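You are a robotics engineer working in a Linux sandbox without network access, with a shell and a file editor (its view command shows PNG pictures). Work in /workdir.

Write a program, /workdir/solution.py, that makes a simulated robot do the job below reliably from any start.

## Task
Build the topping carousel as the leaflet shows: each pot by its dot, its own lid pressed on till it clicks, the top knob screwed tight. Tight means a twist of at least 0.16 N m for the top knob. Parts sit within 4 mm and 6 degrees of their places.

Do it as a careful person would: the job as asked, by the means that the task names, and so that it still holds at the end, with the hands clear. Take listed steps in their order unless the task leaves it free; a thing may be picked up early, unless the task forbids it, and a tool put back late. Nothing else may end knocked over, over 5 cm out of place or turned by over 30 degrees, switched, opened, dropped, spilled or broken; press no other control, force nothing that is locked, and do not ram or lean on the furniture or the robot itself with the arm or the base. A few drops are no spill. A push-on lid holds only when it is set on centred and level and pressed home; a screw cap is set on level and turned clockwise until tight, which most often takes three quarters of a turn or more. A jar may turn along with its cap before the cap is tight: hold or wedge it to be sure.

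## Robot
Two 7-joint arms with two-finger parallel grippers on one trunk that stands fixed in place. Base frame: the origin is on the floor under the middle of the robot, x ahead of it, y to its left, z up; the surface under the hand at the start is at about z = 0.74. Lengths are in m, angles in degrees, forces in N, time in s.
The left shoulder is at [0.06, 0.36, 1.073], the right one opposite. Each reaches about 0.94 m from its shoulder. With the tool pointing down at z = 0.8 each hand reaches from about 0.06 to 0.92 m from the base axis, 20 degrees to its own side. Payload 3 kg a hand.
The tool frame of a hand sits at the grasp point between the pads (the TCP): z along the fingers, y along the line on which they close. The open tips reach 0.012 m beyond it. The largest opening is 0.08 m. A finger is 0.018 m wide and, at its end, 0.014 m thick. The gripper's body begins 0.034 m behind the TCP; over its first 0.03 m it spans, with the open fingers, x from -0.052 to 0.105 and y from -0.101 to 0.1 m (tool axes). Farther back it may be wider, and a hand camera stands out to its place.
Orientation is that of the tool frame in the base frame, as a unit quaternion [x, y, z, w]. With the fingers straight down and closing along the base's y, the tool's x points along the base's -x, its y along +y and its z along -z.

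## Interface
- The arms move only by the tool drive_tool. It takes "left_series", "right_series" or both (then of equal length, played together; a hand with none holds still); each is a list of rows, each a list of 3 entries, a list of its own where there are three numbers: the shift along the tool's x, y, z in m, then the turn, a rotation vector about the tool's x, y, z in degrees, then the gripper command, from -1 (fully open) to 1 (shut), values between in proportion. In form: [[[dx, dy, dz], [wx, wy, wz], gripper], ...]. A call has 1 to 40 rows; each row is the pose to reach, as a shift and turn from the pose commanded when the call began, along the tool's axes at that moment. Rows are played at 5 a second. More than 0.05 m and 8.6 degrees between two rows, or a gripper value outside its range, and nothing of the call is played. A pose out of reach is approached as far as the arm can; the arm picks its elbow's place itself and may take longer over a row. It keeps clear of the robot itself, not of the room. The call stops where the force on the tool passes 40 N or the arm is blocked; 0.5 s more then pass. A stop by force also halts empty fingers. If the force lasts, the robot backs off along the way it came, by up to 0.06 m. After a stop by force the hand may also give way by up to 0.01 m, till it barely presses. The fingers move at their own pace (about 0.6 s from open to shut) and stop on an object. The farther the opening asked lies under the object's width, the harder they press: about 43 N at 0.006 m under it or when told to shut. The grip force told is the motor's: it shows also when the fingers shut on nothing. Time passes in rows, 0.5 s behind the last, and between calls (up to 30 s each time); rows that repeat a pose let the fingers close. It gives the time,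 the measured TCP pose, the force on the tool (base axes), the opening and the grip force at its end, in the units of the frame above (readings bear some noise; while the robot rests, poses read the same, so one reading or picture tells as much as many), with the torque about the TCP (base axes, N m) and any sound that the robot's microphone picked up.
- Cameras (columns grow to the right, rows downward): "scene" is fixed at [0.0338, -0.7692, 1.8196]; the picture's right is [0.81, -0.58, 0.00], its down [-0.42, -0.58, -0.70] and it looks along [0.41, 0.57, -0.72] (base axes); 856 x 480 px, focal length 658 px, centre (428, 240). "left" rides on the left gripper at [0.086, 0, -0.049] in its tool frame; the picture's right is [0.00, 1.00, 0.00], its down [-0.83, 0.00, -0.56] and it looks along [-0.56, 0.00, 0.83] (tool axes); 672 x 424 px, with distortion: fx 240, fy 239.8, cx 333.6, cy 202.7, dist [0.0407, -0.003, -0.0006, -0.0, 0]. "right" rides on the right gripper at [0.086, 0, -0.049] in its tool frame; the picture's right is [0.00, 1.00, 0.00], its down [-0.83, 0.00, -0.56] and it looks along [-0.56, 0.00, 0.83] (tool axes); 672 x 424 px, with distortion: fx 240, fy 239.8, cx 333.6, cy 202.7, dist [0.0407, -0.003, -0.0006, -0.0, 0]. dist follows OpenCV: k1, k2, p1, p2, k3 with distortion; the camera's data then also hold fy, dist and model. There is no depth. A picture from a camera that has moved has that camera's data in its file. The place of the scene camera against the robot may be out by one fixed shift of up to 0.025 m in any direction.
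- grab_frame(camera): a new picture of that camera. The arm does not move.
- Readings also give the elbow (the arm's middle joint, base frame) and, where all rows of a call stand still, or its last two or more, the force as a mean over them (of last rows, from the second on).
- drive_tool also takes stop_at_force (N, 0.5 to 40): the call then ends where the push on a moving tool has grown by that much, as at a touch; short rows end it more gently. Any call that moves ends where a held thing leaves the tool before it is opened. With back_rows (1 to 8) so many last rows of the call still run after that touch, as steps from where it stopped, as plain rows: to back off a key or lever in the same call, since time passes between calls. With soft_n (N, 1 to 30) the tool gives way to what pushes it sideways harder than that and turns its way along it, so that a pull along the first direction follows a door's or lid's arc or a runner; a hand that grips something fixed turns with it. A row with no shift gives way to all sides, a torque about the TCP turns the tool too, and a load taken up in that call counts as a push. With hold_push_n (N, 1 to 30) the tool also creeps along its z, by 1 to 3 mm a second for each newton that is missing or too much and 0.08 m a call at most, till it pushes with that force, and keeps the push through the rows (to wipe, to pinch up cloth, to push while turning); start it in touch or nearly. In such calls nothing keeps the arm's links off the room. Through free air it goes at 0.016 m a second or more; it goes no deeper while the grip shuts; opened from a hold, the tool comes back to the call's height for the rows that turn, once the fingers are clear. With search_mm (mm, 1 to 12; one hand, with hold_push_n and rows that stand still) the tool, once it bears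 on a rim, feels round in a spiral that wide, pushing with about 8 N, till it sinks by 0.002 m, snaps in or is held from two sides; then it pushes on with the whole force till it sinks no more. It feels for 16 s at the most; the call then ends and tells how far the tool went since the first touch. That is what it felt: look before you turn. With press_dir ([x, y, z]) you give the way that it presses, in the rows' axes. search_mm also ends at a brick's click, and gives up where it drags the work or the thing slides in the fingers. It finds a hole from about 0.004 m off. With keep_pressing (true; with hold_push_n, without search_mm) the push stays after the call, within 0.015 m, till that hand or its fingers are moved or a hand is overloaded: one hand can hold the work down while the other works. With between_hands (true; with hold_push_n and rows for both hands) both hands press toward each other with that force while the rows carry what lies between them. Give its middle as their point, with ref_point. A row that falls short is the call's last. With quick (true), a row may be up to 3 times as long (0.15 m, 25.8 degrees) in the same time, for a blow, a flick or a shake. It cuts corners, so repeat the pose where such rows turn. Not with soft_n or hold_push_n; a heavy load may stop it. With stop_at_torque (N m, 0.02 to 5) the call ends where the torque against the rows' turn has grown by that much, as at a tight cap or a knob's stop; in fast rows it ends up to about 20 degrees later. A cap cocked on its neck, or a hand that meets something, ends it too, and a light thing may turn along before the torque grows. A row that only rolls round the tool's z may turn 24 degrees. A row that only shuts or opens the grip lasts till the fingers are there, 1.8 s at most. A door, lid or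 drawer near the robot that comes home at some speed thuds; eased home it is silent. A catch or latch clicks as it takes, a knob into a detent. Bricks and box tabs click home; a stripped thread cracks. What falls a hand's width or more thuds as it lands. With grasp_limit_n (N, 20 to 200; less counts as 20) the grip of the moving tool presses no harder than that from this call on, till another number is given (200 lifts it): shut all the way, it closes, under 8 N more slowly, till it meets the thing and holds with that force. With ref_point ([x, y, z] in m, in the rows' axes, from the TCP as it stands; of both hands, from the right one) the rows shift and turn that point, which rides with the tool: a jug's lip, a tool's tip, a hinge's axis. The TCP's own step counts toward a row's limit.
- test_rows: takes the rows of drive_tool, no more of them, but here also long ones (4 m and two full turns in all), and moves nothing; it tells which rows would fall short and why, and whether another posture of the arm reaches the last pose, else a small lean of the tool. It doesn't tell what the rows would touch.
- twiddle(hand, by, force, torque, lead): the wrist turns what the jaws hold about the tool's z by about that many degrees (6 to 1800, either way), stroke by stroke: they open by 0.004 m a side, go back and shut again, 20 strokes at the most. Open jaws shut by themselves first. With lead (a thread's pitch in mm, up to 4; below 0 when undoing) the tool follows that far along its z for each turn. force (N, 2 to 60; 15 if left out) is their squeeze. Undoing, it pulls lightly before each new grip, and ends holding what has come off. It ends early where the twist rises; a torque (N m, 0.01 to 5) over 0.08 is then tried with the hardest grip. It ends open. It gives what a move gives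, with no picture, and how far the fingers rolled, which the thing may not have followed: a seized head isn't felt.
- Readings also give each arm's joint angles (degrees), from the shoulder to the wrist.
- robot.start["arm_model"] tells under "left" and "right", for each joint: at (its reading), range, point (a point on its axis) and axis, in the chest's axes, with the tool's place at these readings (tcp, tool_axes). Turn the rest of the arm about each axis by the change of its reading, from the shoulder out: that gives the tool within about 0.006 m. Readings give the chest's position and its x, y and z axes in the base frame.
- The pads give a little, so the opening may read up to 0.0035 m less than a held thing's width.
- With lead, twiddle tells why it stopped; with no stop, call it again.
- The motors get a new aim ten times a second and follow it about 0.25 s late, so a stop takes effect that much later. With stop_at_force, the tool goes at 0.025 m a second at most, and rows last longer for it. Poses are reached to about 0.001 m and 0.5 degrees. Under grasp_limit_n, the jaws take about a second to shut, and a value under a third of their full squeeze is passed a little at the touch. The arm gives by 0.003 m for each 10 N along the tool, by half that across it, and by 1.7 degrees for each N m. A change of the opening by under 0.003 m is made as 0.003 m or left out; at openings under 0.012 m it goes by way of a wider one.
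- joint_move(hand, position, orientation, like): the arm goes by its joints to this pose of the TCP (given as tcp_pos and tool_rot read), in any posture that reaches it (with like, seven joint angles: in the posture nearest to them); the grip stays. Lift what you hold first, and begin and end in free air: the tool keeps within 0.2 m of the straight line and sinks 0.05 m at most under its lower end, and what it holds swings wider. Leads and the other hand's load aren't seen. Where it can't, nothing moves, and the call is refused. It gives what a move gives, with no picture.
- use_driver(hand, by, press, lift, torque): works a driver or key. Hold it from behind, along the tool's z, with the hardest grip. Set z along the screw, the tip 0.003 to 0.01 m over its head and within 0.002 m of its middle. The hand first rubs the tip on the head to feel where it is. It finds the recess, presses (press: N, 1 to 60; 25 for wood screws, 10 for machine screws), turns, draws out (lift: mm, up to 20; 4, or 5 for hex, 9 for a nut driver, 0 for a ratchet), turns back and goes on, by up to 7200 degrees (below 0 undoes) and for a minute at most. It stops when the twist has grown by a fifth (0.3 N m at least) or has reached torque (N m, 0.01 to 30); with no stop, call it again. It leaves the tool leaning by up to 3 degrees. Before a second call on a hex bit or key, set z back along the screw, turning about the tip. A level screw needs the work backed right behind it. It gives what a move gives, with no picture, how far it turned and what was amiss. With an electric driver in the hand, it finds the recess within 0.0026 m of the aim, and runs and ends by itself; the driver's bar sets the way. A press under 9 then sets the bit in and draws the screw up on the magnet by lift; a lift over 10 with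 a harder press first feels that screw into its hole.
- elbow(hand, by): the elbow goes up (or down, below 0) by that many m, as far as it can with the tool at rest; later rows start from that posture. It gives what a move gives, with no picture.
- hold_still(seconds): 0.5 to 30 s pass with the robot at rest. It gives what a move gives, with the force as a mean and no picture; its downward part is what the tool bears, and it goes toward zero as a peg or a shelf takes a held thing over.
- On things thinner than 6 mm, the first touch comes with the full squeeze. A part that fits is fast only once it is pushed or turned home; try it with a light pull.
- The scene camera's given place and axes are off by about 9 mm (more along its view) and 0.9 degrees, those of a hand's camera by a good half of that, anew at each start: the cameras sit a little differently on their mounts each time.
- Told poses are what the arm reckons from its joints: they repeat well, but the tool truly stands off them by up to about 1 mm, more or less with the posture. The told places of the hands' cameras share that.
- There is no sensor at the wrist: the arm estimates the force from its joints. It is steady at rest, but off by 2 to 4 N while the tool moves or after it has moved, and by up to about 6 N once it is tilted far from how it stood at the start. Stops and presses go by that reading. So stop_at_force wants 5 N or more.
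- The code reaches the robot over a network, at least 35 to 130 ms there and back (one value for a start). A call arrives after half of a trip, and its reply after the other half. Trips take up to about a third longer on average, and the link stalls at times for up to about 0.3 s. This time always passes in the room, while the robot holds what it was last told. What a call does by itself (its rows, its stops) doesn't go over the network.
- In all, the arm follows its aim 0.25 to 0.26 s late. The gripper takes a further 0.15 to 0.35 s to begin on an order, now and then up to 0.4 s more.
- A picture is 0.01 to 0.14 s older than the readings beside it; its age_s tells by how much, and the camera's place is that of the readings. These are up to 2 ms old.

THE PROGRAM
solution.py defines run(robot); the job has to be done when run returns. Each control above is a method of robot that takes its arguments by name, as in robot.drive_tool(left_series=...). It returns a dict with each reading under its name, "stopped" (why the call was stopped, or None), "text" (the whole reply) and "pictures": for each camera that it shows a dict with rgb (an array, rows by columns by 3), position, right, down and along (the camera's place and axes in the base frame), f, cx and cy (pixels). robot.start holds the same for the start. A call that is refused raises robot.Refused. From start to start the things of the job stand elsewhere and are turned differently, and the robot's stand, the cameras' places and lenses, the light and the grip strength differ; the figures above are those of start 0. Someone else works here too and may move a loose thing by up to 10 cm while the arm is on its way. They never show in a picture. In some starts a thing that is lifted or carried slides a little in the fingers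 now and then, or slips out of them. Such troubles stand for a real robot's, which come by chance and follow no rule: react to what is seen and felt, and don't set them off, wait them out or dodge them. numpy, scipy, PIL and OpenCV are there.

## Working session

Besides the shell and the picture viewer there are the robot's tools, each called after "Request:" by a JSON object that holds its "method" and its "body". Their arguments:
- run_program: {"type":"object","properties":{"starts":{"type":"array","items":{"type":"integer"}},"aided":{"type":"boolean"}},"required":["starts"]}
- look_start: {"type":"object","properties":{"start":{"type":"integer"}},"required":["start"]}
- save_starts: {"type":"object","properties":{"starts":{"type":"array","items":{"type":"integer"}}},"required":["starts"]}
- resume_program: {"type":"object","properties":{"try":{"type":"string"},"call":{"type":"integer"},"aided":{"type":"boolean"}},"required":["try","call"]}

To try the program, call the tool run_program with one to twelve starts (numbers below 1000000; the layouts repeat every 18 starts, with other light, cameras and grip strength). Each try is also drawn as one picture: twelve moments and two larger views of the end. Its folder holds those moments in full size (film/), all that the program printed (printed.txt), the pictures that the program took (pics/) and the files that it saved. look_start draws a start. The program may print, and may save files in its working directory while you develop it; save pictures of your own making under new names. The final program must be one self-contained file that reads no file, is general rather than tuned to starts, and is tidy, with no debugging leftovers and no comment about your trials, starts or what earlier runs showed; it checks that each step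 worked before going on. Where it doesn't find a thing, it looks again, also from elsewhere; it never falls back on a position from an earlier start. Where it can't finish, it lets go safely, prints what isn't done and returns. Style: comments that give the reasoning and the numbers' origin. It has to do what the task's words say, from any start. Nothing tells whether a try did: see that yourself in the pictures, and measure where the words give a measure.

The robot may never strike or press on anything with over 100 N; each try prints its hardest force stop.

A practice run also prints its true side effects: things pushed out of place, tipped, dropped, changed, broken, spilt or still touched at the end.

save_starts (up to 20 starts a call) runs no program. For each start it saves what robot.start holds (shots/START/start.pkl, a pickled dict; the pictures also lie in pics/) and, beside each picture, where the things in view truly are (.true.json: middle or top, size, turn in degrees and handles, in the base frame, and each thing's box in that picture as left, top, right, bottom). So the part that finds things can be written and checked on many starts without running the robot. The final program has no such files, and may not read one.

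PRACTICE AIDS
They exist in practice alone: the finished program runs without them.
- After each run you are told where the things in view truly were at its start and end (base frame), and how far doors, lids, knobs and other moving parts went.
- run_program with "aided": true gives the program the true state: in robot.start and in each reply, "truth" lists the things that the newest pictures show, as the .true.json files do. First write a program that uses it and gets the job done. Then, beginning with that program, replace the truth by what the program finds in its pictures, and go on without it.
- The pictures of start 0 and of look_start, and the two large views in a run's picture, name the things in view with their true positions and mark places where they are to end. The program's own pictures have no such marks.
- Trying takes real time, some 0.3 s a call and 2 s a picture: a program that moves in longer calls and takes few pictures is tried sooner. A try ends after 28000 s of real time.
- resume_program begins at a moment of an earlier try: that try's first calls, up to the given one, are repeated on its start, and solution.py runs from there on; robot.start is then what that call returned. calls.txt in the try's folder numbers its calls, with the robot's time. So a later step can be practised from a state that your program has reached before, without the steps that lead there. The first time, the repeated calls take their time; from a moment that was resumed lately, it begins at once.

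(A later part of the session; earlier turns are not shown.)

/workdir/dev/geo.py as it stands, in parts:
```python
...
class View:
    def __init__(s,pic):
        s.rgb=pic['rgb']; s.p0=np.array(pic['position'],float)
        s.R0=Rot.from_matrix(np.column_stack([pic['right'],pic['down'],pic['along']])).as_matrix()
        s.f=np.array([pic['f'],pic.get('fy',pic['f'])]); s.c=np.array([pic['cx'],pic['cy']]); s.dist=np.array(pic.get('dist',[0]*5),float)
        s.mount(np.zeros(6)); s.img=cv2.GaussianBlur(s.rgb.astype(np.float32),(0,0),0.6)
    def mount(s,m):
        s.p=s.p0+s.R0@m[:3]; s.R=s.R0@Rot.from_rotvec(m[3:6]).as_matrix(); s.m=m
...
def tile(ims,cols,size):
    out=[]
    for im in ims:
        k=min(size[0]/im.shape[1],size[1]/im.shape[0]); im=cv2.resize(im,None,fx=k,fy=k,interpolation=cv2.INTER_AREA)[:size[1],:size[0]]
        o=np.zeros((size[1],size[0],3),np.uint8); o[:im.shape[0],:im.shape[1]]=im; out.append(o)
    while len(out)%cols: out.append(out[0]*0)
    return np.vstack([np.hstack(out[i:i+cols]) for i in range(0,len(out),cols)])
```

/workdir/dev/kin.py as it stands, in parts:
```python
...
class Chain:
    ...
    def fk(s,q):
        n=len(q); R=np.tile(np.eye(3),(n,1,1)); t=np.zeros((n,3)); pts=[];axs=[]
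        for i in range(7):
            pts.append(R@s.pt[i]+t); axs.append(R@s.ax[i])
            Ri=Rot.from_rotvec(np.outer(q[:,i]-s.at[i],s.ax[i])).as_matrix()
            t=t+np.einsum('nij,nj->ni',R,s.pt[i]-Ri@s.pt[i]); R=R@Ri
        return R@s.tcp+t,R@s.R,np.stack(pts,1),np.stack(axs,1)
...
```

```bash
mkdir -p /workdir/dev/src; cd /workdir/dev/src; rm -f *; cat > 10_head.py <<'E'
"""Builds the topping carousel of the leaflet.

Order of the leaflet: bearing ring, turntable, six pots, six lids, spacer column,
bottle tier, knob, two bottles.

Everything is found with the hand cameras. Each part has a small model of its edges,
which is fitted to the pictures. The same fit, over views from several sides, tells how
each camera sits on its mount. A part is looked at again just before it is gripped,
in the fingers just before it is set down, and once more after the hand has left it.

Lengths are in m and angles in degrees. The sizes of parts and hand were measured in
hand-camera pictures and by the grip's opening, unless the robot's description gives them.
"""
import itertools

import cv2
import numpy as np
from scipy.spatial.transform import Rotation

TABLE_Z = 0.74           # given with the robot
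TRAY_FLOOR = 0.004       # the trays' floors lie this far above the table
TRAY_RIM = 0.009         # and their rims this far
UP = np.array([0.0, 0.0, 1.0])


class Trouble(Exception):
    """A step went wrong in a way that a fresh look and another try may mend."""


def about_z(degrees):
    return Rotation.from_euler("z", degrees, degrees=True).as_matrix()


def heading(degrees):
    return np.array([np.cos(np.radians(degrees)), np.sin(np.radians(degrees)), 0.0])


def bearing(vector):
    return np.degrees(np.arctan2(vector[1], vector[0]))


def wrap(degrees, period=360):
    return (degrees + period / 2) % period - period / 2


def apart(a, b):
    """Distance between two places, seen from above."""
    return float(np.hypot(a[0] - b[0], a[1] - b[1]))


def at_height(place, z):
    return np.array([place[0], place[1], z])


def ramp(x, zero, one):
    return np.clip((x - zero) / (one - zero), 0, 1)


def tool_rotation(yaw, pitch):
    """The tool's axes, with the jaws closing along a level line.

    At yaw 0 and pitch 0 the fingers point down and the camera is on the robot's side.
    A pitch above 0 lowers the camera; one below 0 lifts it over the fingertips.
    """
    yaw, pitch = np.broadcast_arrays(yaw, pitch)
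    turn = Rotation.from_euler("ZY", np.stack([yaw, -pitch], -1), degrees=True)
    return turn.as_matrix() @ np.diag([-1.0, 1.0, -1.0])


E
cat > 20_shapes.py <<'E'
# ---------------------------------------------------------------------------- the parts

# The turntable's dots, counter-clockwise from its own x axis, as the leaflet draws them.
DOTS = ("orange", "purple", "yellow", "red", "white", "green")
WELL_CIRCLE, DOT_CIRCLE = 0.087, 0.047
TIER_WELL = 0.054        # from the tier's bore to either bottle well


def circle(radius, z, x=0.0, y=0.0, start=0.0, sweep=360.0):
    """Points and tangents along a level circle or arc."""
    count = max(4, int(np.clip(radius / 0.0008, 16, 90) * sweep / 360))
    angle = np.radians(start + (np.arange(count) + 0.5) * sweep / count)
    cos, sin = np.cos(angle), np.sin(angle)
    return np.c_[x + radius * cos, y + radius * sin, z + 0 * cos, -sin, cos, 0 * cos]


def hidden(points, eye, cylinders):
    """Which points are hidden from the eye by upright cylinders (x, y, r, low, high)."""
    x, y, radius, low, high = cylinders.T
    ray = eye - points
    rise = np.where(abs(ray[:, 2:]) < 1e-6, 1e-6, ray[:, 2:])
    ends = (low - points[:, 2:]) / rise, (high - 2e-4 - points[:, 2:]) / rise
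    first, last = np.maximum(np.minimum(*ends), 0), np.minimum(np.maximum(*ends), 1)
    dx, dy = x - points[:, :1], y - points[:, 1:2]
    nearest = (dx * ray[:, :1] + dy * ray[:, 1:2]) / ((ray[:, :2] ** 2).sum(1)[:, None] + 1e-12)
    nearest = np.minimum(np.maximum(nearest, first), last)
    miss = np.hypot(dx - nearest * ray[:, :1], dy - nearest * ray[:, 1:2])
    return ((first < last) & (miss < radius - 2e-4)).any(1)


class Shape:
    """A part's form, with the origin in the middle of its underside.

    profile: (radius, height) of its turned body; edges: its sharp edges;
    core: (radius, height) of level discs that show its colour;
    grip: height of the TCP when it is held; width: the opening read then.
    """

    def __init__(self, profile, edges, core, grip=0.0, width=0.0, plates=()):
        self.profile, self.edges, self.core = np.array(profile), np.vstack(edges), core
        self.grip, self.width = grip, width
        self.walls = np.array([(*a, *b) for a, b in itertools.pairwise(profile)
                               if b[1] - a[1] > 0.003])
        steps = [(0, 0, r0 + (r1 - r0) * (i + (r1 < r0)) / n,
                  z0 + (z1 - z0) * i / n, z0 + (z1 - z0) * (i + 1) / n)
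                 for r0, z0, r1, z1 in self.walls
                 for n in [1 if r0 == r1 else 4] for i in range(n)]
        self.cylinders = np.array(steps + list(plates))
        self.height = self.profile[-1, 1]
        self.radius = max(self.profile[:, 0].max(), np.hypot(*self.edges[:, :2].T).max())

    def outline(self, eye):
        """Points and tangents of the edges and silhouettes that show from this eye."""
        parts = [self.edges]
        distance, azimuth = np.hypot(*eye[:2]), np.arctan2(eye[1], eye[0])
        for r0, z0, r1, z1 in self.walls:
            slope = (r1 - r0) / (z1 - z0)
            cosine = (r0 + slope * (eye[2] - z0)) / max(distance, 1e-6)
            if abs(cosine) < 0.95:
                along = np.linspace(0.15, 0.85, int(np.clip((z1 - z0) / 0.003, 3, 16)))
                radius, z = r0 + (r1 - r0) * along, z0 + (z1 - z0) * along
                for angle in azimuth + np.arccos(cosine) * np.array([-1, 1]):
                    cos, sin = np.cos(angle), np.sin(angle)
                    parts.append(np.c_[radius * cos, radius * sin, z,
                                       np.tile([slope * cos, slope * sin, 1], (len(z), 1))])
        parts = np.vstack(parts)
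        return parts[~hidden(parts[:, :3], eye, self.cylinders)]

    def skin(self):
        """Points on the faces that a hand coming from above could meet."""
        points = [circle(r, z)[:, :3] for r, z in self.profile[1:]]
        for x, y, radius, low, high in self.cylinders:
            points += [circle(r, high, x, y)[::2, :3] for r in np.arange(radius, 0, -0.02)]
            points += [circle(radius, z, x, y)[::2, :3] for z in np.arange(high, low, -0.02)[1:]]
        return np.vstack(points)


def around(radius, size, z):
    return [circle(size, z, *(radius * heading(60 * i))[:2]) for i in range(6)]


BORE = 0.0053
TIER_SIDES = np.array([(x, y, 0.014, 1, 0, 0) for x in np.linspace(-0.05, 0.05, 16)
                       for y in (-0.027, 0.027)])
SHAPES = {
    "foot": Shape([(0.0943, 0), (0.0943, 0.024), (0.005, 0.024), (0.005, 0.166),
                   (0.004, 0.166), (0.004, 0.179)],
                  [circle(0.0943, 0.024)], [(0.085, 0.024)]),
    "ring": Shape([(0.027, 0), (0.027, 0.012)],
                  [circle(0.027, 0), circle(0.027, 0.012), circle(BORE, 0.012)],
                  [(0.023, 0.012)], grip=0.0175, width=0.0517),
    "turntable": Shape([(0.12, 0), (0.12, 0.014), (0.017, 0.014), (0.017, 0.04)],
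                       [circle(0.12, 0.014), circle(0.017, 0.04), circle(BORE, 0.04),
                        *around(WELL_CIRCLE, 0.0245, 0.014), *around(DOT_CIRCLE, 0.0083, 0.014)],
                       [(0.11, 0.014)], grip=0.0325, width=0.0338),
    "pot": Shape([(0.0228, 0), (0.0263, 0.0323), (0.0244, 0.0323), (0.0244, 0.043)],
                 [circle(0.0228, 0), circle(0.0263, 0.0323), circle(0.0244, 0.043),
                  circle(0.0218, 0.043)],
                 [(0.019, 0.012), (0.021, 0.04)], grip=0.034, width=0.0502),
    "lid": Shape([(0.028, 0), (0.028, 0.015)], [circle(0.028, 0), circle(0.028, 0.015)],
                 [(0.024, 0.015)], grip=0.016, width=0.054),
    "spacer": Shape([(0.013, 0), (0.013, 0.06)],
                    [circle(0.013, 0), circle(0.013, 0.06), circle(BORE, 0.06)],
                    [(0.01, 0.01), (0.01, 0.03), (0.01, 0.055)], grip=0.045, width=0.025),
    "tier": Shape([(0.013, 0.014), (0.013, 0.03)],
                  [circle(0.013, 0.03), circle(BORE, 0.03), TIER_SIDES,
                   circle(0.019, 0.014, TIER_WELL), circle(0.019, 0.014, -TIER_WELL),
                   circle(0.027, 0.014, 0.053, 0, -90, 180), circle(0.027, 0.014, -0.053, 0, 90, 180)],
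                  [(0.024, 0.014)], grip=0.0285, width=0.025,
                  plates=[(x, 0, 0.027, 0, 0.014) for x in np.linspace(-0.053, 0.053, 7)]),
    "knob": Shape([(0.0157, 0), (0.0157, 0.023), (0.0087, 0.0284)],
                  [circle(0.0157, 0), circle(0.0157, 0.023), circle(0.0087, 0.0284)],
                  [(0.012, 0.01), (0.012, 0.023)], grip=0.016, width=0.0313),
    "bottle": Shape([(0.018, 0), (0.018, 0.054), (0.0088, 0.069), (0.0088, 0.076),
                     (0.0098, 0.076), (0.0098, 0.09)],
                    [circle(0.018, 0), circle(0.018, 0.018), circle(0.018, 0.042),
                     circle(0.0098, 0.09)],
                    [(0.012, 0.008), (0.012, 0.055), (0.007, 0.082)], grip=0.082, width=0.0204),
}
SKINS = {kind: shape.skin() for kind, shape in SHAPES.items()}


class Thing:
    """One part and what is known of its whereabouts."""

    def __init__(self, kind, colour):
        self.kind, self.colour, self.shape = kind, colour, SHAPES[kind]
        self.name = f"{colour} {kind}" if kind in ("pot", "lid", "bottle") else kind
        self.pos, self.rot = None, np.eye(3)
        self.done = False

    @property
    def yaw(self):
        return bearing(self.rot[:, 0])

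    @property
    def top(self):
        return self.pos[2] + self.shape.height

    def to_base(self, points):
        return self.pos + np.asarray(points) @ self.rot.T

    def cylinders(self):
        own = self.shape.cylinders
        axes = self.to_base(own[:, [0, 1, 4]])
        return np.c_[axes[:, :2], own[:, 2], own[:, 3:] + self.pos[2]]

    def outline(self, view, others=()):
        """Edge points and tangents that this view should show, in the base frame."""
        own = self.shape.outline((view.eye - self.pos) @ self.rot)
        points, tangents = self.to_base(own[:, :3]), own[:, 3:] @ self.rot.T
        keep = view.sees(points) & self.in_the_open(points, view, others)
        return points[keep], tangents[keep]

    def in_the_open(self, points, view, others):
        screens = [other.cylinders() for other in others if other is not self
                   and other.pos is not None
                   and apart(other.pos, self.pos) < other.shape.radius + self.shape.radius + 0.12]
        if not screens:
            return np.ones(len(points), bool)
        return ~hidden(points, view.eye, np.vstack(screens))


E
cat > 30_vision.py <<'E'
# ---------------------------------------------------------------------------- the hand

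CAMERA_AT = np.array([0.086, 0, -0.049])       # in the tool frame, as given
CAMERA_AXIS = np.array([-0.56, 0, 0.83])
OPEN = 0.08


def finger_boxes(width):
    """Both fingers as boxes (x, y, z from; x, y, z to): pad, slanted middle and root."""
    one = np.array([(-0.0095, 0, -0.006, 0.0095, 0.0145, 0.012),
                    (-0.0105, 0, -0.014, 0.0105, 0.020, -0.006),
                    (-0.0105, 0.008, -0.034, 0.0105, 0.025, -0.014)])
    one[:, [1, 4]] += width / 2
    return np.vstack([one, one[:, [0, 4, 2, 3, 1, 5]] * [1, -1, 1, 1, -1, 1]])


# Palm, the block opposite the camera, the camera on its stick, and the wrist.
BODY_BOXES = np.array([(-0.032, -0.102, -0.1, 0.032, 0.102, -0.034),
                       (-0.054, -0.045, -0.13, 0.0, 0.045, -0.044),
                       (0.072, -0.026, -0.09, 0.112, 0.026, -0.034),
                       (0.0, -0.02, -0.115, 0.1, 0.02, -0.08),
                       (-0.05, -0.05, -0.27, 0.05, 0.05, -0.1)])


def corners(box):
    return np.array(list(itertools.product(*box.reshape(2, 3).T)))


# ---------------------------------------------------------------------------- seeing

# Hue (degrees), least saturation and least brightness of each colour after white balance.
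# The ranges take in both a pot and its filling.
HUES = {"red": (-12, 11, 0.55, 0.2), "orange": (17, 35, 0.66, 0.5),
        "yellow": (41, 58, 0.55, 0.5), "green": (66, 150, 0.35, 0.12),
        "purple": (-105, -24, 0.27, 0.2), "brass": (30, 52, 0.55, 0.25),
        "wood": (27, 42, 0.42, 0.35)}
TABLE_TINT = np.array([1.12, 1.0, 0.82])       # the table's colour when marble shows neutral


class Camera:
    """What is learnt about a hand camera: its true seat on the mount and its tint."""

    def __init__(self):
        self.shift, self.turn, self.gain = np.zeros(3), np.eye(3), np.ones(3)
        self.doubt = 0.012                     # how far the seat may still be off


class View:
    """A picture with the camera's place and the pose of the hand that took it."""

    def __init__(self, picture, camera, tcp, tool, width):
        self.camera, self.tcp, self.tool, self.width = camera, tcp, tool, width
        self.told_eye = np.array(picture["position"], float)
        axes = np.column_stack([picture["right"], picture["down"], picture["along"]])
        self.told_axes = Rotation.from_matrix(axes).as_matrix()
        self.focal = np.array([picture["f"], picture.get("fy", picture["f"])])
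        self.centre = np.array([picture["cx"], picture["cy"]])
        self.lens = np.array(picture.get("dist", np.zeros(5)), float)
        self.image = cv2.GaussianBlur(picture["rgb"].astype(np.float32), (0, 0), 0.7)
        self.refresh()

    def refresh(self):
        """Take over the camera's latest calibration."""
        self.eye = self.told_eye + self.told_axes @ self.camera.shift
        self.axes = self.told_axes @ self.camera.turn
        self.paints, self.tensor = {}, None
        self.free = np.ones(self.image.shape[:2], np.uint8)
        margin = self.camera.doubt * np.array([-1, -1, -1, 1, 1, 1])
        palm = np.array([-0.03, -0.1, -0.036, 0.012, 0.1, -0.034])
        for box in [*finger_boxes(self.width), palm]:
            outline = self.project(self.tcp + corners(box + margin) @ self.tool.T)
            cv2.fillConvexPoly(self.free, cv2.convexHull(outline.round().astype(np.int32)), 0)
        self.free[:4] = self.free[-4:] = self.free[:, :4] = self.free[:, -4:] = 0

    def project(self, points):
        local = (points - self.eye) @ self.axes
        depth = np.maximum(local[..., 2], 1e-3)
        x, y = np.clip(local[..., 0] / depth, -3, 3), np.clip(local[..., 1] / depth, -3, 3)
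        k1, k2, p1, p2, k3 = self.lens
        r2 = x * x + y * y
        bounded = np.minimum(r2, 4)            # the lens formula folds back far outside the frame
        scale = 1 + bounded * (k1 + bounded * (k2 + bounded * k3))
        return np.stack([x * scale + 2 * p1 * x * y + p2 * (r2 + 2 * x * x),
                         y * scale + 2 * p2 * x * y + p1 * (r2 + 2 * y * y)],
                        -1) * self.focal + self.centre

    @staticmethod
    def sample(image, pixels, mode=cv2.INTER_LINEAR):
        grid = pixels.reshape(pixels.shape[0], -1, 2).astype(np.float32)
        values = cv2.remap(image, grid, None, mode)
        return values.reshape(pixels.shape[:-1] + image.shape[2:])

    def sees(self, points):
        """Which points lie in the frame and not behind the hand."""
        return self.sample(self.free, self.project(points), cv2.INTER_NEAREST) > 0

    def paint(self, colour):
        """How well each pixel matches a named colour, from 0 to 1."""
        if not self.paints:
            balanced = self.image * self.camera.gain.astype(np.float32)
            hue, saturation, value = cv2.split(cv2.cvtColor(balanced, cv2.COLOR_RGB2HSV))
            # The cameras set their exposure themselves: brightness counts against the picture's.
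            self.paints["hsv"] = wrap(hue), saturation, value / np.median(value[::4, ::4])
        if colour not in self.paints:
            hue, saturation, value = self.paints["hsv"]
            if colour == "black":
                match = ramp(value, 0.52, 0.36)
            elif colour == "white":
                match = ramp(saturation, 0.22, 0.13) * ramp(value, 0.6, 0.9)
            else:
                low, high, strong, bright = HUES[colour]
                match = (ramp(hue, low - 6, low) * ramp(hue, high + 6, high)
                         * ramp(saturation, strong - 0.12, strong) * ramp(value, bright / 2, bright))
            self.paints[colour] = match.astype(np.float32)
        return self.paints[colour]

    def normals(self, points, tangents):
        pixels = self.project(points)
        along = self.project(points + 1e-4 * tangents) - pixels
        along /= np.linalg.norm(along, axis=1)[:, None] + 1e-12
        return pixels, along, along[:, ::-1] * [1, -1]

    def find_edges(self, points, tangents, reach):
        """For each model point, how many pixels away the nearest clear edge runs."""
        pixels, along, normal = self.normals(points, tangents)
        steps = np.arange(-reach - 1, reach + 1.01, 0.5)
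        probes = (pixels[:, None, None] + normal[:, None, None] * steps[:, None, None]
                  + along[:, None, None] * np.array([[-1.2], [0], [1.2]]))
        colours = self.sample(self.image, probes, cv2.INTER_CUBIC).mean(2)
        slope = np.linalg.norm(colours[:, 2:] - colours[:, :-2], axis=2)
        before, here, after, steps = slope[:, :-2], slope[:, 1:-1], slope[:, 2:], steps[2:-2]
        merit = np.where((here >= before) & (here >= after), here, 0) * np.exp(-(steps / reach) ** 2)
        best = np.arange(len(points)), merit.argmax(1)
        bend = np.minimum(before[best] - 2 * here[best] + after[best], -1e-6)
        offset = steps[best[1]] + np.clip(0.25 * (before[best] - after[best]) / bend, -0.5, 0.5)
        # The grain of these cameras makes slopes of about 2 grey levels a pixel.
        return offset, normal, ramp(here[best], 2, 7) * (merit[best] > 0)

    def edge_match(self, points, tangents, shifts):
        """Sum of how well the edges fit, and their count, with the model at each shift."""
        if self.tensor is None:
            soft = cv2.GaussianBlur(self.image, (0, 0), 0.7)
            gx, gy = (cv2.Sobel(soft, cv2.CV_32F, *order, scale=0.125) for order in ((1, 0), (0, 1)))
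            tensor = np.stack([(gx * gx - gy * gy).sum(2), 2 * (gx * gy).sum(2)], -1)
            self.tensor = tensor / ((gx * gx + gy * gy).sum(2) + 5 ** 2)[..., None]
        normal = self.normals(points, tangents)[2]
        doubled = np.c_[normal[:, 0] ** 2 - normal[:, 1] ** 2, 2 * normal.prod(1)]
        pixels = self.project(points + shifts[:, None])
        free = self.sample(self.free, pixels, cv2.INTER_NEAREST)
        return ((self.sample(self.tensor, pixels) * doubled).sum(2) * free).sum(1), free.sum(1)


def adjust(views, things, slack, others=(), reaches=(4, 2.5, 1.5, 1.5), camera=None):
    """Move things until their outlines lie on the edges of the pictures.

    slack says how far they are expected to be off: along x, y and z in m, in tilt and in
    yaw in degrees. If a camera is named, its seat on the mount is fitted as well.
    """
    spread = np.r_[slack[:3], np.radians([slack[3], slack[3], slack[4]])]
    seat = [0.008] * 3 + [np.radians(1)] * 3   # the doubt that the robot's description gives
    stiffness = 1 / (np.r_[np.tile(spread, len(things)), seat if camera else []] + 1e-7) ** 2
    moved = np.zeros(len(stiffness))
    for reach in reaches:
        blocks = []
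        for view, (index, thing) in itertools.product(views, enumerate(things)):
            points, tangents = thing.outline(view, others)
            if len(points) < 8:
                continue
            offset, normal, weight = view.find_edges(points, tangents, reach)
            probes = view.project(points[:, None] + 1e-5 * np.vstack([np.zeros(3), np.eye(3)]))
            pull = np.einsum("nij,nj->ni", probes[:, 1:] - probes[:, :1], normal) / 1e-5
            slopes, columns = np.c_[pull, np.cross(points - thing.pos, pull)], 6 * index + np.arange(6)
            if camera:
                slopes = np.c_[slopes, -pull @ view.told_axes,
                               -np.cross(points - view.eye, pull) @ view.axes]
                columns = np.r_[columns, len(moved) - 6 + np.arange(6)]
            blocks.append((columns, slopes, offset, weight))
        step = np.zeros(len(moved))
        for _ in range(6):                     # reweighting lets stray edges drop out
            system, load = np.diag(stiffness), -stiffness * moved
            for columns, slopes, offset, weight in blocks:
                miss = (offset - slopes @ step[columns]) / (0.4 * reach)
                weighted = slopes.T * weight / (1 + miss ** 2) ** 2
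                system[np.ix_(columns, columns)] += weighted @ slopes
                load[columns] += weighted @ offset
            step = np.linalg.solve(system, load)
        moved += step
        for thing, change in zip(things, step.reshape(-1, 6)):
            thing.pos = thing.pos + change[:3]
            thing.rot = Rotation.from_rotvec(change[3:]).as_matrix() @ thing.rot
        if camera:
            camera.shift = camera.shift + step[-6:-3]
            camera.turn = camera.turn @ Rotation.from_rotvec(step[-3:]).as_matrix()
            for view in views:
                view.refresh()


def align(views, thing, span, others=(), turns=(0,), lifts=(0,), step=0.002):
    """Put a thing where, within span, its outline best meets edges."""
    line = np.arange(-span, span + 1e-6, step)
    shifts = np.array(list(itertools.product(line, line, lifts)))
    start, best = thing.rot, (-np.inf, np.zeros(3), thing.rot)
    for turn in turns:
        thing.rot = about_z(turn) @ start
        total, count = np.zeros(len(shifts)), np.zeros(len(shifts))
        for view in views:
            points, tangents = thing.outline(view, others)
            if len(points) >= 8:
                every = 1 + len(points) // 160
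                match, seen = view.edge_match(points[::every], tangents[::every], shifts)
                total, count = total + match, count + seen
        # Where the pictures can't decide, the present estimate wins.
        score = (total / (count + 10) - 0.03 * np.linalg.norm(shifts, axis=1) / span
                 - 0.001 * abs(turn))
        if score.max() > best[0]:
            best = score.max(), shifts[score.argmax()], thing.rot
    thing.pos, thing.rot = thing.pos + best[1], best[2]


def evidence(views, thing, others=()):
    """How well a thing's edges and its colour show where it is thought to be (each 0 to 1)."""
    edges, colours = [0.0, 15.0], [0.0, 3.0]   # a few points alone prove nothing
    discs = np.vstack([circle(radius * part, z)[::2, :3] for radius, z in thing.shape.core
                       for part in (0.55, 0.9)])
    for view in views:
        points, tangents = thing.outline(view, others)
        if len(points) >= 8:
            match, seen = view.edge_match(points, tangents, np.zeros((1, 3)))
            edges = np.add(edges, [match[0], seen[0]])
        points = thing.to_base(discs)
        points = points[view.sees(points) & thing.in_the_open(points, view, others)]
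        if len(points):
            match = view.sample(view.paint(thing.colour), view.project(points))
            colours = np.add(colours, [match.sum(), len(match)])
    return edges[0] / edges[1], colours[0] / colours[1]


class Floor:
    """A grid over the part of the table that the arms can reach."""

    STEP = 0.004

    def __init__(self, low=(0.2, -0.75), high=(1.06, 1.02)):
        self.x, self.y = np.meshgrid(*(np.arange(a, b, self.STEP) for a, b in zip(low, high)),
                                     indexing="ij")
        self.pixels = {}

    def seen(self, view, image, z):
        """A picture laid onto the level z, and where it has anything to tell."""
        if (view, z) not in self.pixels:
            pixels = view.project(np.stack([self.x, self.y, z + 0 * self.x], -1))
            self.pixels[view, z] = pixels.astype(np.float32)
        pixels = self.pixels[view, z]
        return view.sample(image, pixels), view.sample(view.free, pixels).astype(np.float32)

    def mean(self, views, colour, z):
        maps = [self.seen(view, view.paint(colour), z) for view in views]
        return sum(m * free for m, free in maps) / (sum(free for _, free in maps) + 0.2)

    def smooth(self, values, radius):
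        size = 2 * int(radius / self.STEP) + 1
        disc = cv2.getStructuringElement(cv2.MORPH_ELLIPSE, (size, size)).astype(np.float32)
        return cv2.filter2D(values, -1, disc / disc.sum())

    def candidates(self, views, thing, level, taken, count):
        """Places where all views show the thing's colour through its whole height, and
        not all round it."""
        cuts = [(radius, self.mean(views, thing.colour, level + z)) for radius, z in thing.shape.core]
        inside = [self.smooth(cut, radius) for radius, cut in cuts]
        score = (np.mean(inside, 0) + np.min(inside, 0)) / 2
        score -= 0.7 * self.smooth(cuts[-1][1], cuts[-1][0] + 0.025)
        for x, y, radius in taken:
            score[np.hypot(self.x - x, self.y - y) < radius] = 0
        places = []
        while len(places) < count and score.max() > 0.05:
            best = np.unravel_index(score.argmax(), score.shape)
            places.append(np.array([self.x[best], self.y[best], level]))
            score[np.hypot(self.x - self.x[best], self.y - self.y[best]) < 0.03] = 0
        return places


E
cat > /workdir/dev/lib.py <<'E'
import glob,pickle,json,time,sys,os
_src=''.join(open(f).read() for f in sorted(glob.glob('/workdir/dev/src/[0-9]*.py')))
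open('/workdir/dev/built.py','w').write(_src)
sys.path.insert(0,'/workdir/dev')
from built import *
import built
from geo import tile
np.set_printoptions(precision=4,suppress=True,linewidth=170)
def lview(l,cam): return View(l['pic'],cam,l['p'],l['R'],l['w'])
def show(v,things,others=(),scale=3,pad=25,full=False,gain=1.0):
    P=[t.outline(v,others)[0] for t in things]; P=np.vstack(P); H,W=v.image.shape[:2]
    uv=v.project(P) if len(P) else np.array([[0,0],[W,H]])
    lo=np.clip(uv.min(0)-pad,0,[W-10,H-10]).astype(int); hi=np.clip(uv.max(0)+pad,10,[W,H]).astype(int)
    if full: lo=np.array([0,0]); hi=np.array([W,H])
    im=np.clip(v.image*gain*(0.6+0.4*v.free[...,None]),0,255).astype(np.uint8)
    im=cv2.resize(im[lo[1]:hi[1],lo[0]:hi[0],::-1],None,fx=scale,fy=scale,interpolation=cv2.INTER_CUBIC)
    for q in (uv-lo+0.5)*scale-0.5: cv2.circle(im,(int(round(q[0])),int(round(q[1]))),1,(255,255,0),-1)
    return im[::-1,::-1].copy()
NAMES={'marble foot':'foot','bearing ring':'ring','turntable':'turntable','salsa pot':'red pot','sour cream pot':'white pot','guacamole pot':'green pot','cheese dip pot':'orange pot','pickled onion pot':'purple pot','sweet corn pot':'yellow pot','spacer column':'spacer','bottle tier':'tier','red sauce bottle':'red bottle','green sauce bottle':'green bottle'}
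def truth(lst): return {NAMES.get(t['name'],t['name']):np.array([t['centre'][0],t['centre'][1],t['foot_top_z'][0]]) for t in lst}
E
cd /workdir/dev; cat > t1.py <<'E'
from lib import *
ims=[]
for s in range(6):
    L=pickle.load(open(f'../runs/011_start{s}/log.pkl','rb')); T={}
    for l in L: T.update(truth(l['truth']))
    cams=[Camera(),Camera()]; V=[lview(l,cams[i//8]) for i,l in enumerate(L)]
    fl=Floor()
    for c,vs in zip(cams,(V[:3],V[8:11])):
        pix=np.vstack([im[(f>0)&(fl.x>0.3)&(fl.x<0.48)&(abs(fl.y-0.15)<0.4)] for v in vs for im,f in [fl.seen(v,v.image,0.74)]]); t=np.median(pix,0); c.gain=TABLE_TINT/(t/t[1])
    for v in V: v.refresh()
    W=V[:3]+V[8:11]; t0=time.time(); out=[]
    for k,c in [('foot','white'),('turntable','wood'),('tier','wood'),('ring','black'),('spacer','black'),('knob','brass')]+[(k,c) for k in('pot','lid') for c in DOTS]+[('bottle','red'),('bottle','green')]:
        th=Thing(k,c); taken=[] if k in('foot','turntable') else [(*T['turntable'][:2],0.13),(*T['foot'][:2],0.1)]
        C=fl.candidates(W,th,0.742,taken,6)
        if th.name in T:
            d=[apart(p,T[th.name]) for p in C]; out.append(f"{th.name} #{np.argmin(d)}/{len(C)} {min(d)*1000:.0f}" if C else th.name+' none')
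        else: out.append(f"{th.name} {len(C)}")
    print(s,round(time.time()-t0,1),'; '.join(out))
    if s in(0,4):
        mos=np.nanmedian([np.where(f[...,None]>0,im*v.camera.gain/np.median(v.image)*120,np.nan) for v in W for im,f in [fl.seen(v,v.image,0.74)]],0)
        ims.append(np.nan_to_num(mos)[::-1,::-1,::-1].clip(0,255).astype(np.uint8))
        for c in('white','black','brass','wood','orange'): ims.append(cv2.cvtColor((fl.mean(W,c,0.755)*255)[::-1,::-1].astype(np.uint8),cv2.COLOR_GRAY2BGR))
cv2.imwrite('m.png',tile(ims,3,(660,320)))
E
python3 -W ignore t1.py
```

```text
0 1.1 foot #0/6 8; turntable #0/6 12; tier #2/6 52; ring #0/6 14; spacer #0/6 3; knob 6; orange pot #0/6 5; purple pot #1/6 4; yellow pot #0/6 6; red pot #0/6 7; white pot #4/6 9; green pot #0/6 4; orange lid 6; purple lid 6; yellow lid 6; red lid #0/6 6; white lid #0/6 5; green lid #0/6 2; red bottle #2/6 9; green bottle #4/6 308
1 0.8 foot #0/6 8; turntable #0/6 9; tier #0/6 50; ring #4/6 17; spacer #1/6 206; knob 6; orange pot #0/6 9; purple pot #0/6 7; yellow pot #0/6 8; red pot #0/6 8; white pot #0/6 6; green pot #0/6 10; orange lid 6; purple lid 6; yellow lid 6; red lid #1/6 4; white lid #0/6 8; green lid #1/6 7; red bottle #2/6 7; green bottle #0/6 10
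2 0.8 foot #0/6 13; turntable #0/6 8; tier #1/6 46; ring #0/6 27; spacer #2/6 11; knob 6; orange pot #0/6 9; purple pot #0/6 8; yellow pot #0/6 5; red pot #0/6 7; white pot #1/6 10; green pot #1/6 5; orange lid 6; purple lid 6; yellow lid 6; red lid #0/6 8; white lid #0/6 7; green lid #0/6 12; red bottle #2/6 9; green bottle #1/6 5
3 0.8 foot #0/6 9; turntable #0/6 6; tier #0/6 52; ring #0/6 7; spacer #4/6 2; knob 6; orange pot #0/6 5; purple pot #0/6 6; yellow pot #0/6 8; red pot #0/6 7; white pot #0/6 10; green pot #1/6 4; orange lid 6; purple lid 6; yellow lid 6; red lid #0/6 2; white lid #0/6 5; green lid #0/6 6; red bottle #1/6 11; green bottle #2/6 15
4 0.8 foot #0/6 1; turntable #0/6 3; tier #1/6 49; ring #0/6 5; spacer #0/6 4; knob 6; orange pot #0/6 9; purple pot #1/6 4; yellow pot #0/6 10; red pot #0/6 6; white pot #2/6 8; green pot #0/6 5; orange lid 6; purple lid 6; yellow lid 6; red lid #0/6 9; white lid #0/6 4; green lid #1/6 7; red bottle #4/6 32; green bottle #2/6 384
5 0.8 foot #0/6 13; turntable #0/6 15; tier #5/6 29; ring #0/6 12; spacer #0/6 3; knob 6; orange pot #0/6 5; purple pot #0/6 10; yellow pot #0/6 5; red pot #0/6 7; white pot #2/6 2; green pot #0/6 3; orange lid #0/6 5; purple lid 6; yellow lid 6; red lid #0/6 6; white lid #0/6 7; green lid #0/6 5; red bottle #2/6 7; green bottle #1/6 15
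```

View /workdir/dev/m.png

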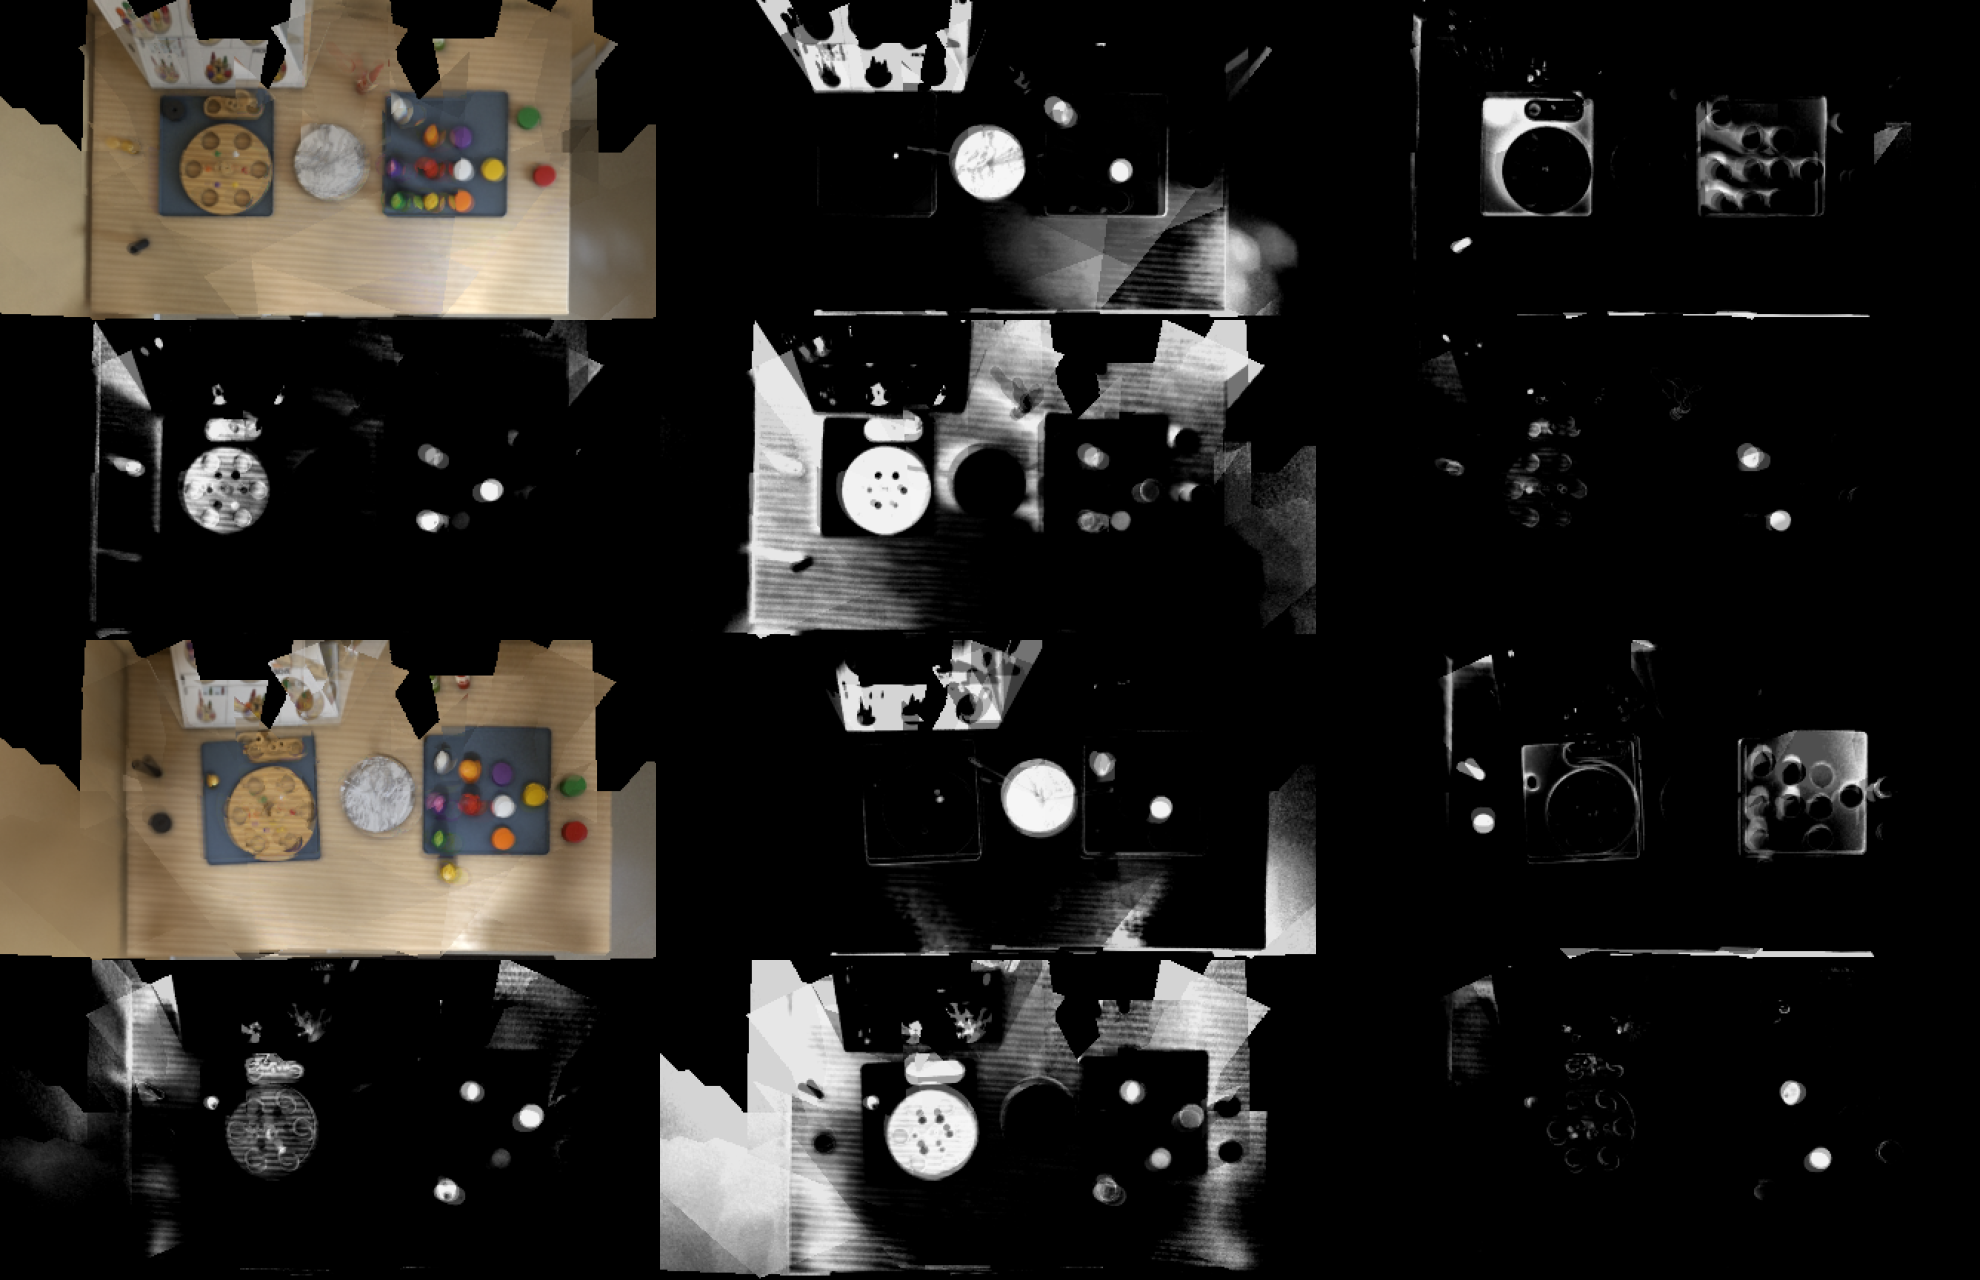

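```bash
cd /workdir/dev; cat > t2.py <<'E'
from lib import *
L=pickle.load(open('../runs/009_start0/log.pkl','rb'))+pickle.load(open('../runs/010_start0/log.pkl','rb')); m=np.load('m0.npy')
cam=Camera(); cam.shift=m[:3]; cam.turn=Rotation.from_rotvec(m[3:]).as_matrix(); cam.doubt=0.001; cam.gain=TABLE_TINT/np.array([1.07,1,0.88])
ims=[]
def held(i,k,c,under,yaw=0,pic=False,lifts=(-0.004,-0.002,0,0.002,0.004)):
    v=lview(L[i],cam); t=Thing(k,c); t.pos=v.tcp-UP*under; t.rot=about_z(yaw); t0=time.time()
    align([v],t,0.004,lifts=lifts,step=0.001); adjust([v],[t],(0.004,0.004,0.004,3,3 if k in('tier','turntable') else 0),reaches=(5,3,2,2))
    d=t.pos-v.tcp; x=v.tool[:,1]; f=np.cross(x,UP)
    print(i,L[i]['tag'],'fwd,side,up',(np.array([d@f,d@x,d[2]])*1000).round(2),'tilt f,s',np.degrees([t.rot[:,2]@f,t.rot[:,2]@x]).round(2),'pos',t.pos,'yaw %.1f'%t.yaw,np.round(evidence([v],t),2),'%.2fs'%(time.time()-t0))
    if pic: ims.append(show(v,[t],gain=1.3))
for i in (2,3,4,5,6): held(i,'ring','black',0.0175,pic=i==4)
for i in (9,10,11,13): held(i,'turntable','wood',0.0325,90,pic=i==11)
for i in (17,18,19,20): held(i,'pot','yellow',0.034,pic=i==18)
for i in (23,24,25,26): held(i,'pot','green',0.034)
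for i in (29,30,31,32,33): held(i,'lid','orange',0.016,pic=i==30)
for i in (43,44,45): held(i,'spacer','black',0.031,pic=i==44)
for i in (49,50,51,52): held(i,'tier','wood',0.0285,90,pic=i==50)
for i in (56,57,58,59,60,61,68): held(i,'knob','brass',0.016,pic=i in(57,68))
print([(i,l['tag']) for i,l in enumerate(L) if i>67])
for i in (71,72,73): held(i,'bottle','red',0.082,pic=i==72)
cv2.imwrite('m.png',tile(ims,5,(390,400)))
# leaflet corners
L=pickle.load(open('../runs/007_start0/log.pkl','rb')); 
cv2.imwrite('m2.png',np.hstack([cv2.resize(L[i]['pic']['rgb'][::-1,::-1,::-1],None,fx=1.4,fy=1.4) for i in (28,32)]))
E
python3 t2.py
```

```text
2 ring held fwd,side,up [ -0.69  -0.2  -19.98] tilt f,s [-0.78  0.96] pos [0.7652 0.5476 0.7414] yaw -0.0 [0.47 0.88] 0.06s
3 ring held fwd,side,up [ -0.4   -0.3  -20.46] tilt f,s [-1.31  0.56] pos [0.7642 0.5479 0.9399] yaw -0.0 [0.57 0.88] 0.04s
4 ring above fwd,side,up [ -0.61  -0.23 -20.15] tilt f,s [-1.79  0.69] pos [0.6215 0.1289 0.9266] yaw -0.0 [0.63 0.88] 0.03s
5 ring entered fwd,side,up [ -0.56  -0.07 -19.99] tilt f,s [-1.54  0.65] pos [0.6215 0.129  0.8219] yaw -0.0 [0.5 0.8] 0.03s
6 ring low fwd,side,up [ -0.5    0.07 -20.04] tilt f,s [-1.82  0.82] pos [0.6221 0.1294 0.8042] yaw -0.0 [0.51 0.81] 0.03s
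9 tt held fwd,side,up [ -0.86  -0.4  -33.11] tilt f,s [-0.26  0.12] pos [0.6053 0.408  0.7434] yaw 89.7 [0.83 0.93] 0.04s
10 tt held fwd,side,up [ -0.86  -0.47 -32.98] tilt f,s [-0.28  0.12] pos [0.6044 0.4081 0.9467] yaw 89.7 [0.8  0.93] 0.04s
11 tt above fwd,side,up [ -1.29  -0.19 -33.27] tilt f,s [-0.16  0.04] pos [0.6223 0.1297 0.9289] yaw 89.7 [0.8  0.91] 0.04s
13 tt low fwd,side,up [ -0.85   0.08 -33.33] tilt f,s [-0.13  0.06] pos [0.6222 0.1295 0.7894] yaw 89.7 [0.78 0.91] 0.04s
17 pot held fwd,side,up [  0.47  -0.59 -35.73] tilt f,s [-0.73  0.19] pos [ 0.5201 -0.1456  0.7431] yaw 0.0 [0.57 0.92] 0.03s
18 pot above fwd,side,up [ -0.41  -0.58 -36.31] tilt f,s [ 0.28 -0.03] pos [0.5455 0.0851 0.8639] yaw -0.0 [0.54 0.91] 0.03s
19 pot above fwd,side,up [ -0.13  -0.2  -35.22] tilt f,s [ 0.   -0.88] pos [0.546  0.0858 0.7934] yaw -0.0 [0.58 0.92] 0.03s
20 pot in fwd,side,up [ -0.5   -0.24 -34.92] tilt f,s [ 0.06 -0.93] pos [0.5468 0.085  0.7798] yaw 0.0 [0.5  0.93] 0.03s
23 pot held fwd,side,up [  1.3   -0.04 -35.1 ] tilt f,s [ 1.12 -0.28] pos [ 0.5214 -0.0634  0.7427] yaw 0.0 [0.44 0.93] 0.03s
24 pot above fwd,side,up [  2.67   0.42 -36.52] tilt f,s [-0.84 -1.11] pos [0.5479 0.1709 0.8639] yaw -0.0 [0.58 0.89] 0.03s
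25 pot above fwd,side,up [ -0.26  -0.19 -33.9 ] tilt f,s [-0.51 -0.68] pos [0.5458 0.1719 0.7931] yaw -0.0 [0.53 0.91] 0.03s
26 pot in fwd,side,up [ -0.06   0.26 -35.12] tilt f,s [ 0.2  -1.55] pos [0.5465 0.1722 0.7779] yaw -0.0 [0.47 0.89] 0.03s
29 lid held fwd,side,up [  1.07  -0.3  -18.51] tilt f,s [-0.22 -0.28] pos [ 0.5208 -0.2278  0.7423] yaw -0.0 [0.58 0.88] 0.03s
30 lid above fwd,side,up [  0.17   0.18 -18.47] tilt f,s [ 1.09 -0.97] pos [0.546  0.0856 0.8816] yaw 0.0 [0.57 0.88] 0.03s
31 lid above fwd,side,up [ -0.01  -0.16 -18.39] tilt f,s [ 1.26 -1.15] pos [0.5466 0.085  0.8265] yaw 0.0 [0.53 0.88] 0.03s
32 lid touch fwd,side,up [ -0.32  -0.27 -18.6 ] tilt f,s [ 0.81 -0.61] pos [0.5468 0.0848 0.8109] yaw 0.0 [0.53 0.88] 0.03s
33 lid pressed fwd,side,up [  0.09  -0.37 -17.96] tilt f,s [-0.23 -1.19] pos [0.5485 0.0826 0.809 ] yaw 0.0 [0.52 0.88] 0.03s
43 spacer held fwd,side,up [ -4.71   0.46 -27.95] tilt f,s [ 1.21 -0.67] pos [0.4048 0.6346 0.7432] yaw -0.0 [0.43 0.85] 0.03s
44 spacer above fwd,side,up [ -0.05  -0.36 -31.78] tilt f,s [-0.82 -0.05] pos [0.6196 0.1288 0.9292] yaw 0.0 [0.47 0.82] 0.03s
45 spacer entered fwd,side,up [ -0.29   0.02 -31.93] tilt f,s [-0.87 -0.06] pos [0.621  0.129  0.9039] yaw -0.0 [0.49 0.83] 0.04s
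49 tier held fwd,side,up [  2.12  -0.58 -29.16] tilt f,s [-0.35 -0.28] pos [0.7725 0.388  0.743 ] yaw 89.8 [0.68 0.79] 0.04s
50 tier above fwd,side,up [  1.67  -0.6  -30.69] tilt f,s [-0.25  0.03] pos [0.6212 0.1282 0.9271] yaw 93.3 [0.64 0.74] 0.03s
51 tier entered fwd,side,up [  1.34   0.07 -32.34] tilt f,s [ 0.62 -1.26] pos [0.6221 0.1295 0.8728] yaw 92.2 [0.37 0.82] 0.03s
52 tier low fwd,side,up [  1.73   0.27 -29.08] tilt f,s [-1.88 -1.12] pos [0.6227 0.13   0.8761] yaw 91.4 [0.36 0.75] 0.03s
56 knob held fwd,side,up [  1.08  -0.01 -16.09] tilt f,s [-0.76 -0.53] pos [0.6637 0.6615 0.7385] yaw -0.0 [0.51 0.9 ] 0.03s
57 knob above fwd,side,up [  0.37  -0.86 -16.14] tilt f,s [1.34 0.03] pos [0.6242 0.1288 0.9286] yaw -0.0 [0.44 0.91] 0.03s
58 knob touch fwd,side,up [  0.3   -0.27 -16.41] tilt f,s [ 0.92 -0.56] pos [0.6238 0.1292 0.9156] yaw -0.0 [0.45 0.91] 0.04s
59 twiddled fwd,side,up [ -0.28  -0.03 -17.22] tilt f,s [-0.91  0.11] pos [0.622  0.1297 0.9126] yaw 0.0 [0.59 0.91] 0.04s
60 twiddled fwd,side,up [ -0.37  -0.01 -17.1 ] tilt f,s [-1.25 -0.67] pos [0.6219 0.1295 0.91  ] yaw -0.0 [0.58 0.91] 0.04s
61 twiddled fwd,side,up [ -0.61   0.45 -18.03] tilt f,s [-0.14 -1.42] pos [0.6221 0.1294 0.9073] yaw -0.0 [0.55 0.91] 0.03s
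68 twiddled fwd,side,up [ -0.07   0.24 -18.33] tilt f,s [ 0.51 -1.75] pos [0.6217 0.1294 0.9063] yaw 0.0 [0.61 0.86] 0.03s
[(68, 'twiddled'), (69, 'knob done'), (70, 'bottle'), (71, 'bottle held'), (72, 'bottle above'), (73, 'bottle in'), (74, 'done')]
71 bottle held fwd,side,up [  1.13   0.05 -82.09] tilt f,s [-1.79 -0.14] pos [0.8335 0.038  0.7399] yaw 0.0 [0.5  0.59] 0.03s
72 bottle above fwd,side,up [  2.     0.22 -82.09] tilt f,s [-2.22 -0.72] pos [0.6202 0.1833 0.958 ] yaw -0.0 [0.58 0.62] 0.03s
73 bottle in fwd,side,up [  1.25   0.14 -81.7 ] tilt f,s [-2.09 -0.33] pos [0.6199 0.183  0.8796] yaw 0.0 [0.53 0.62] 0.03s
```

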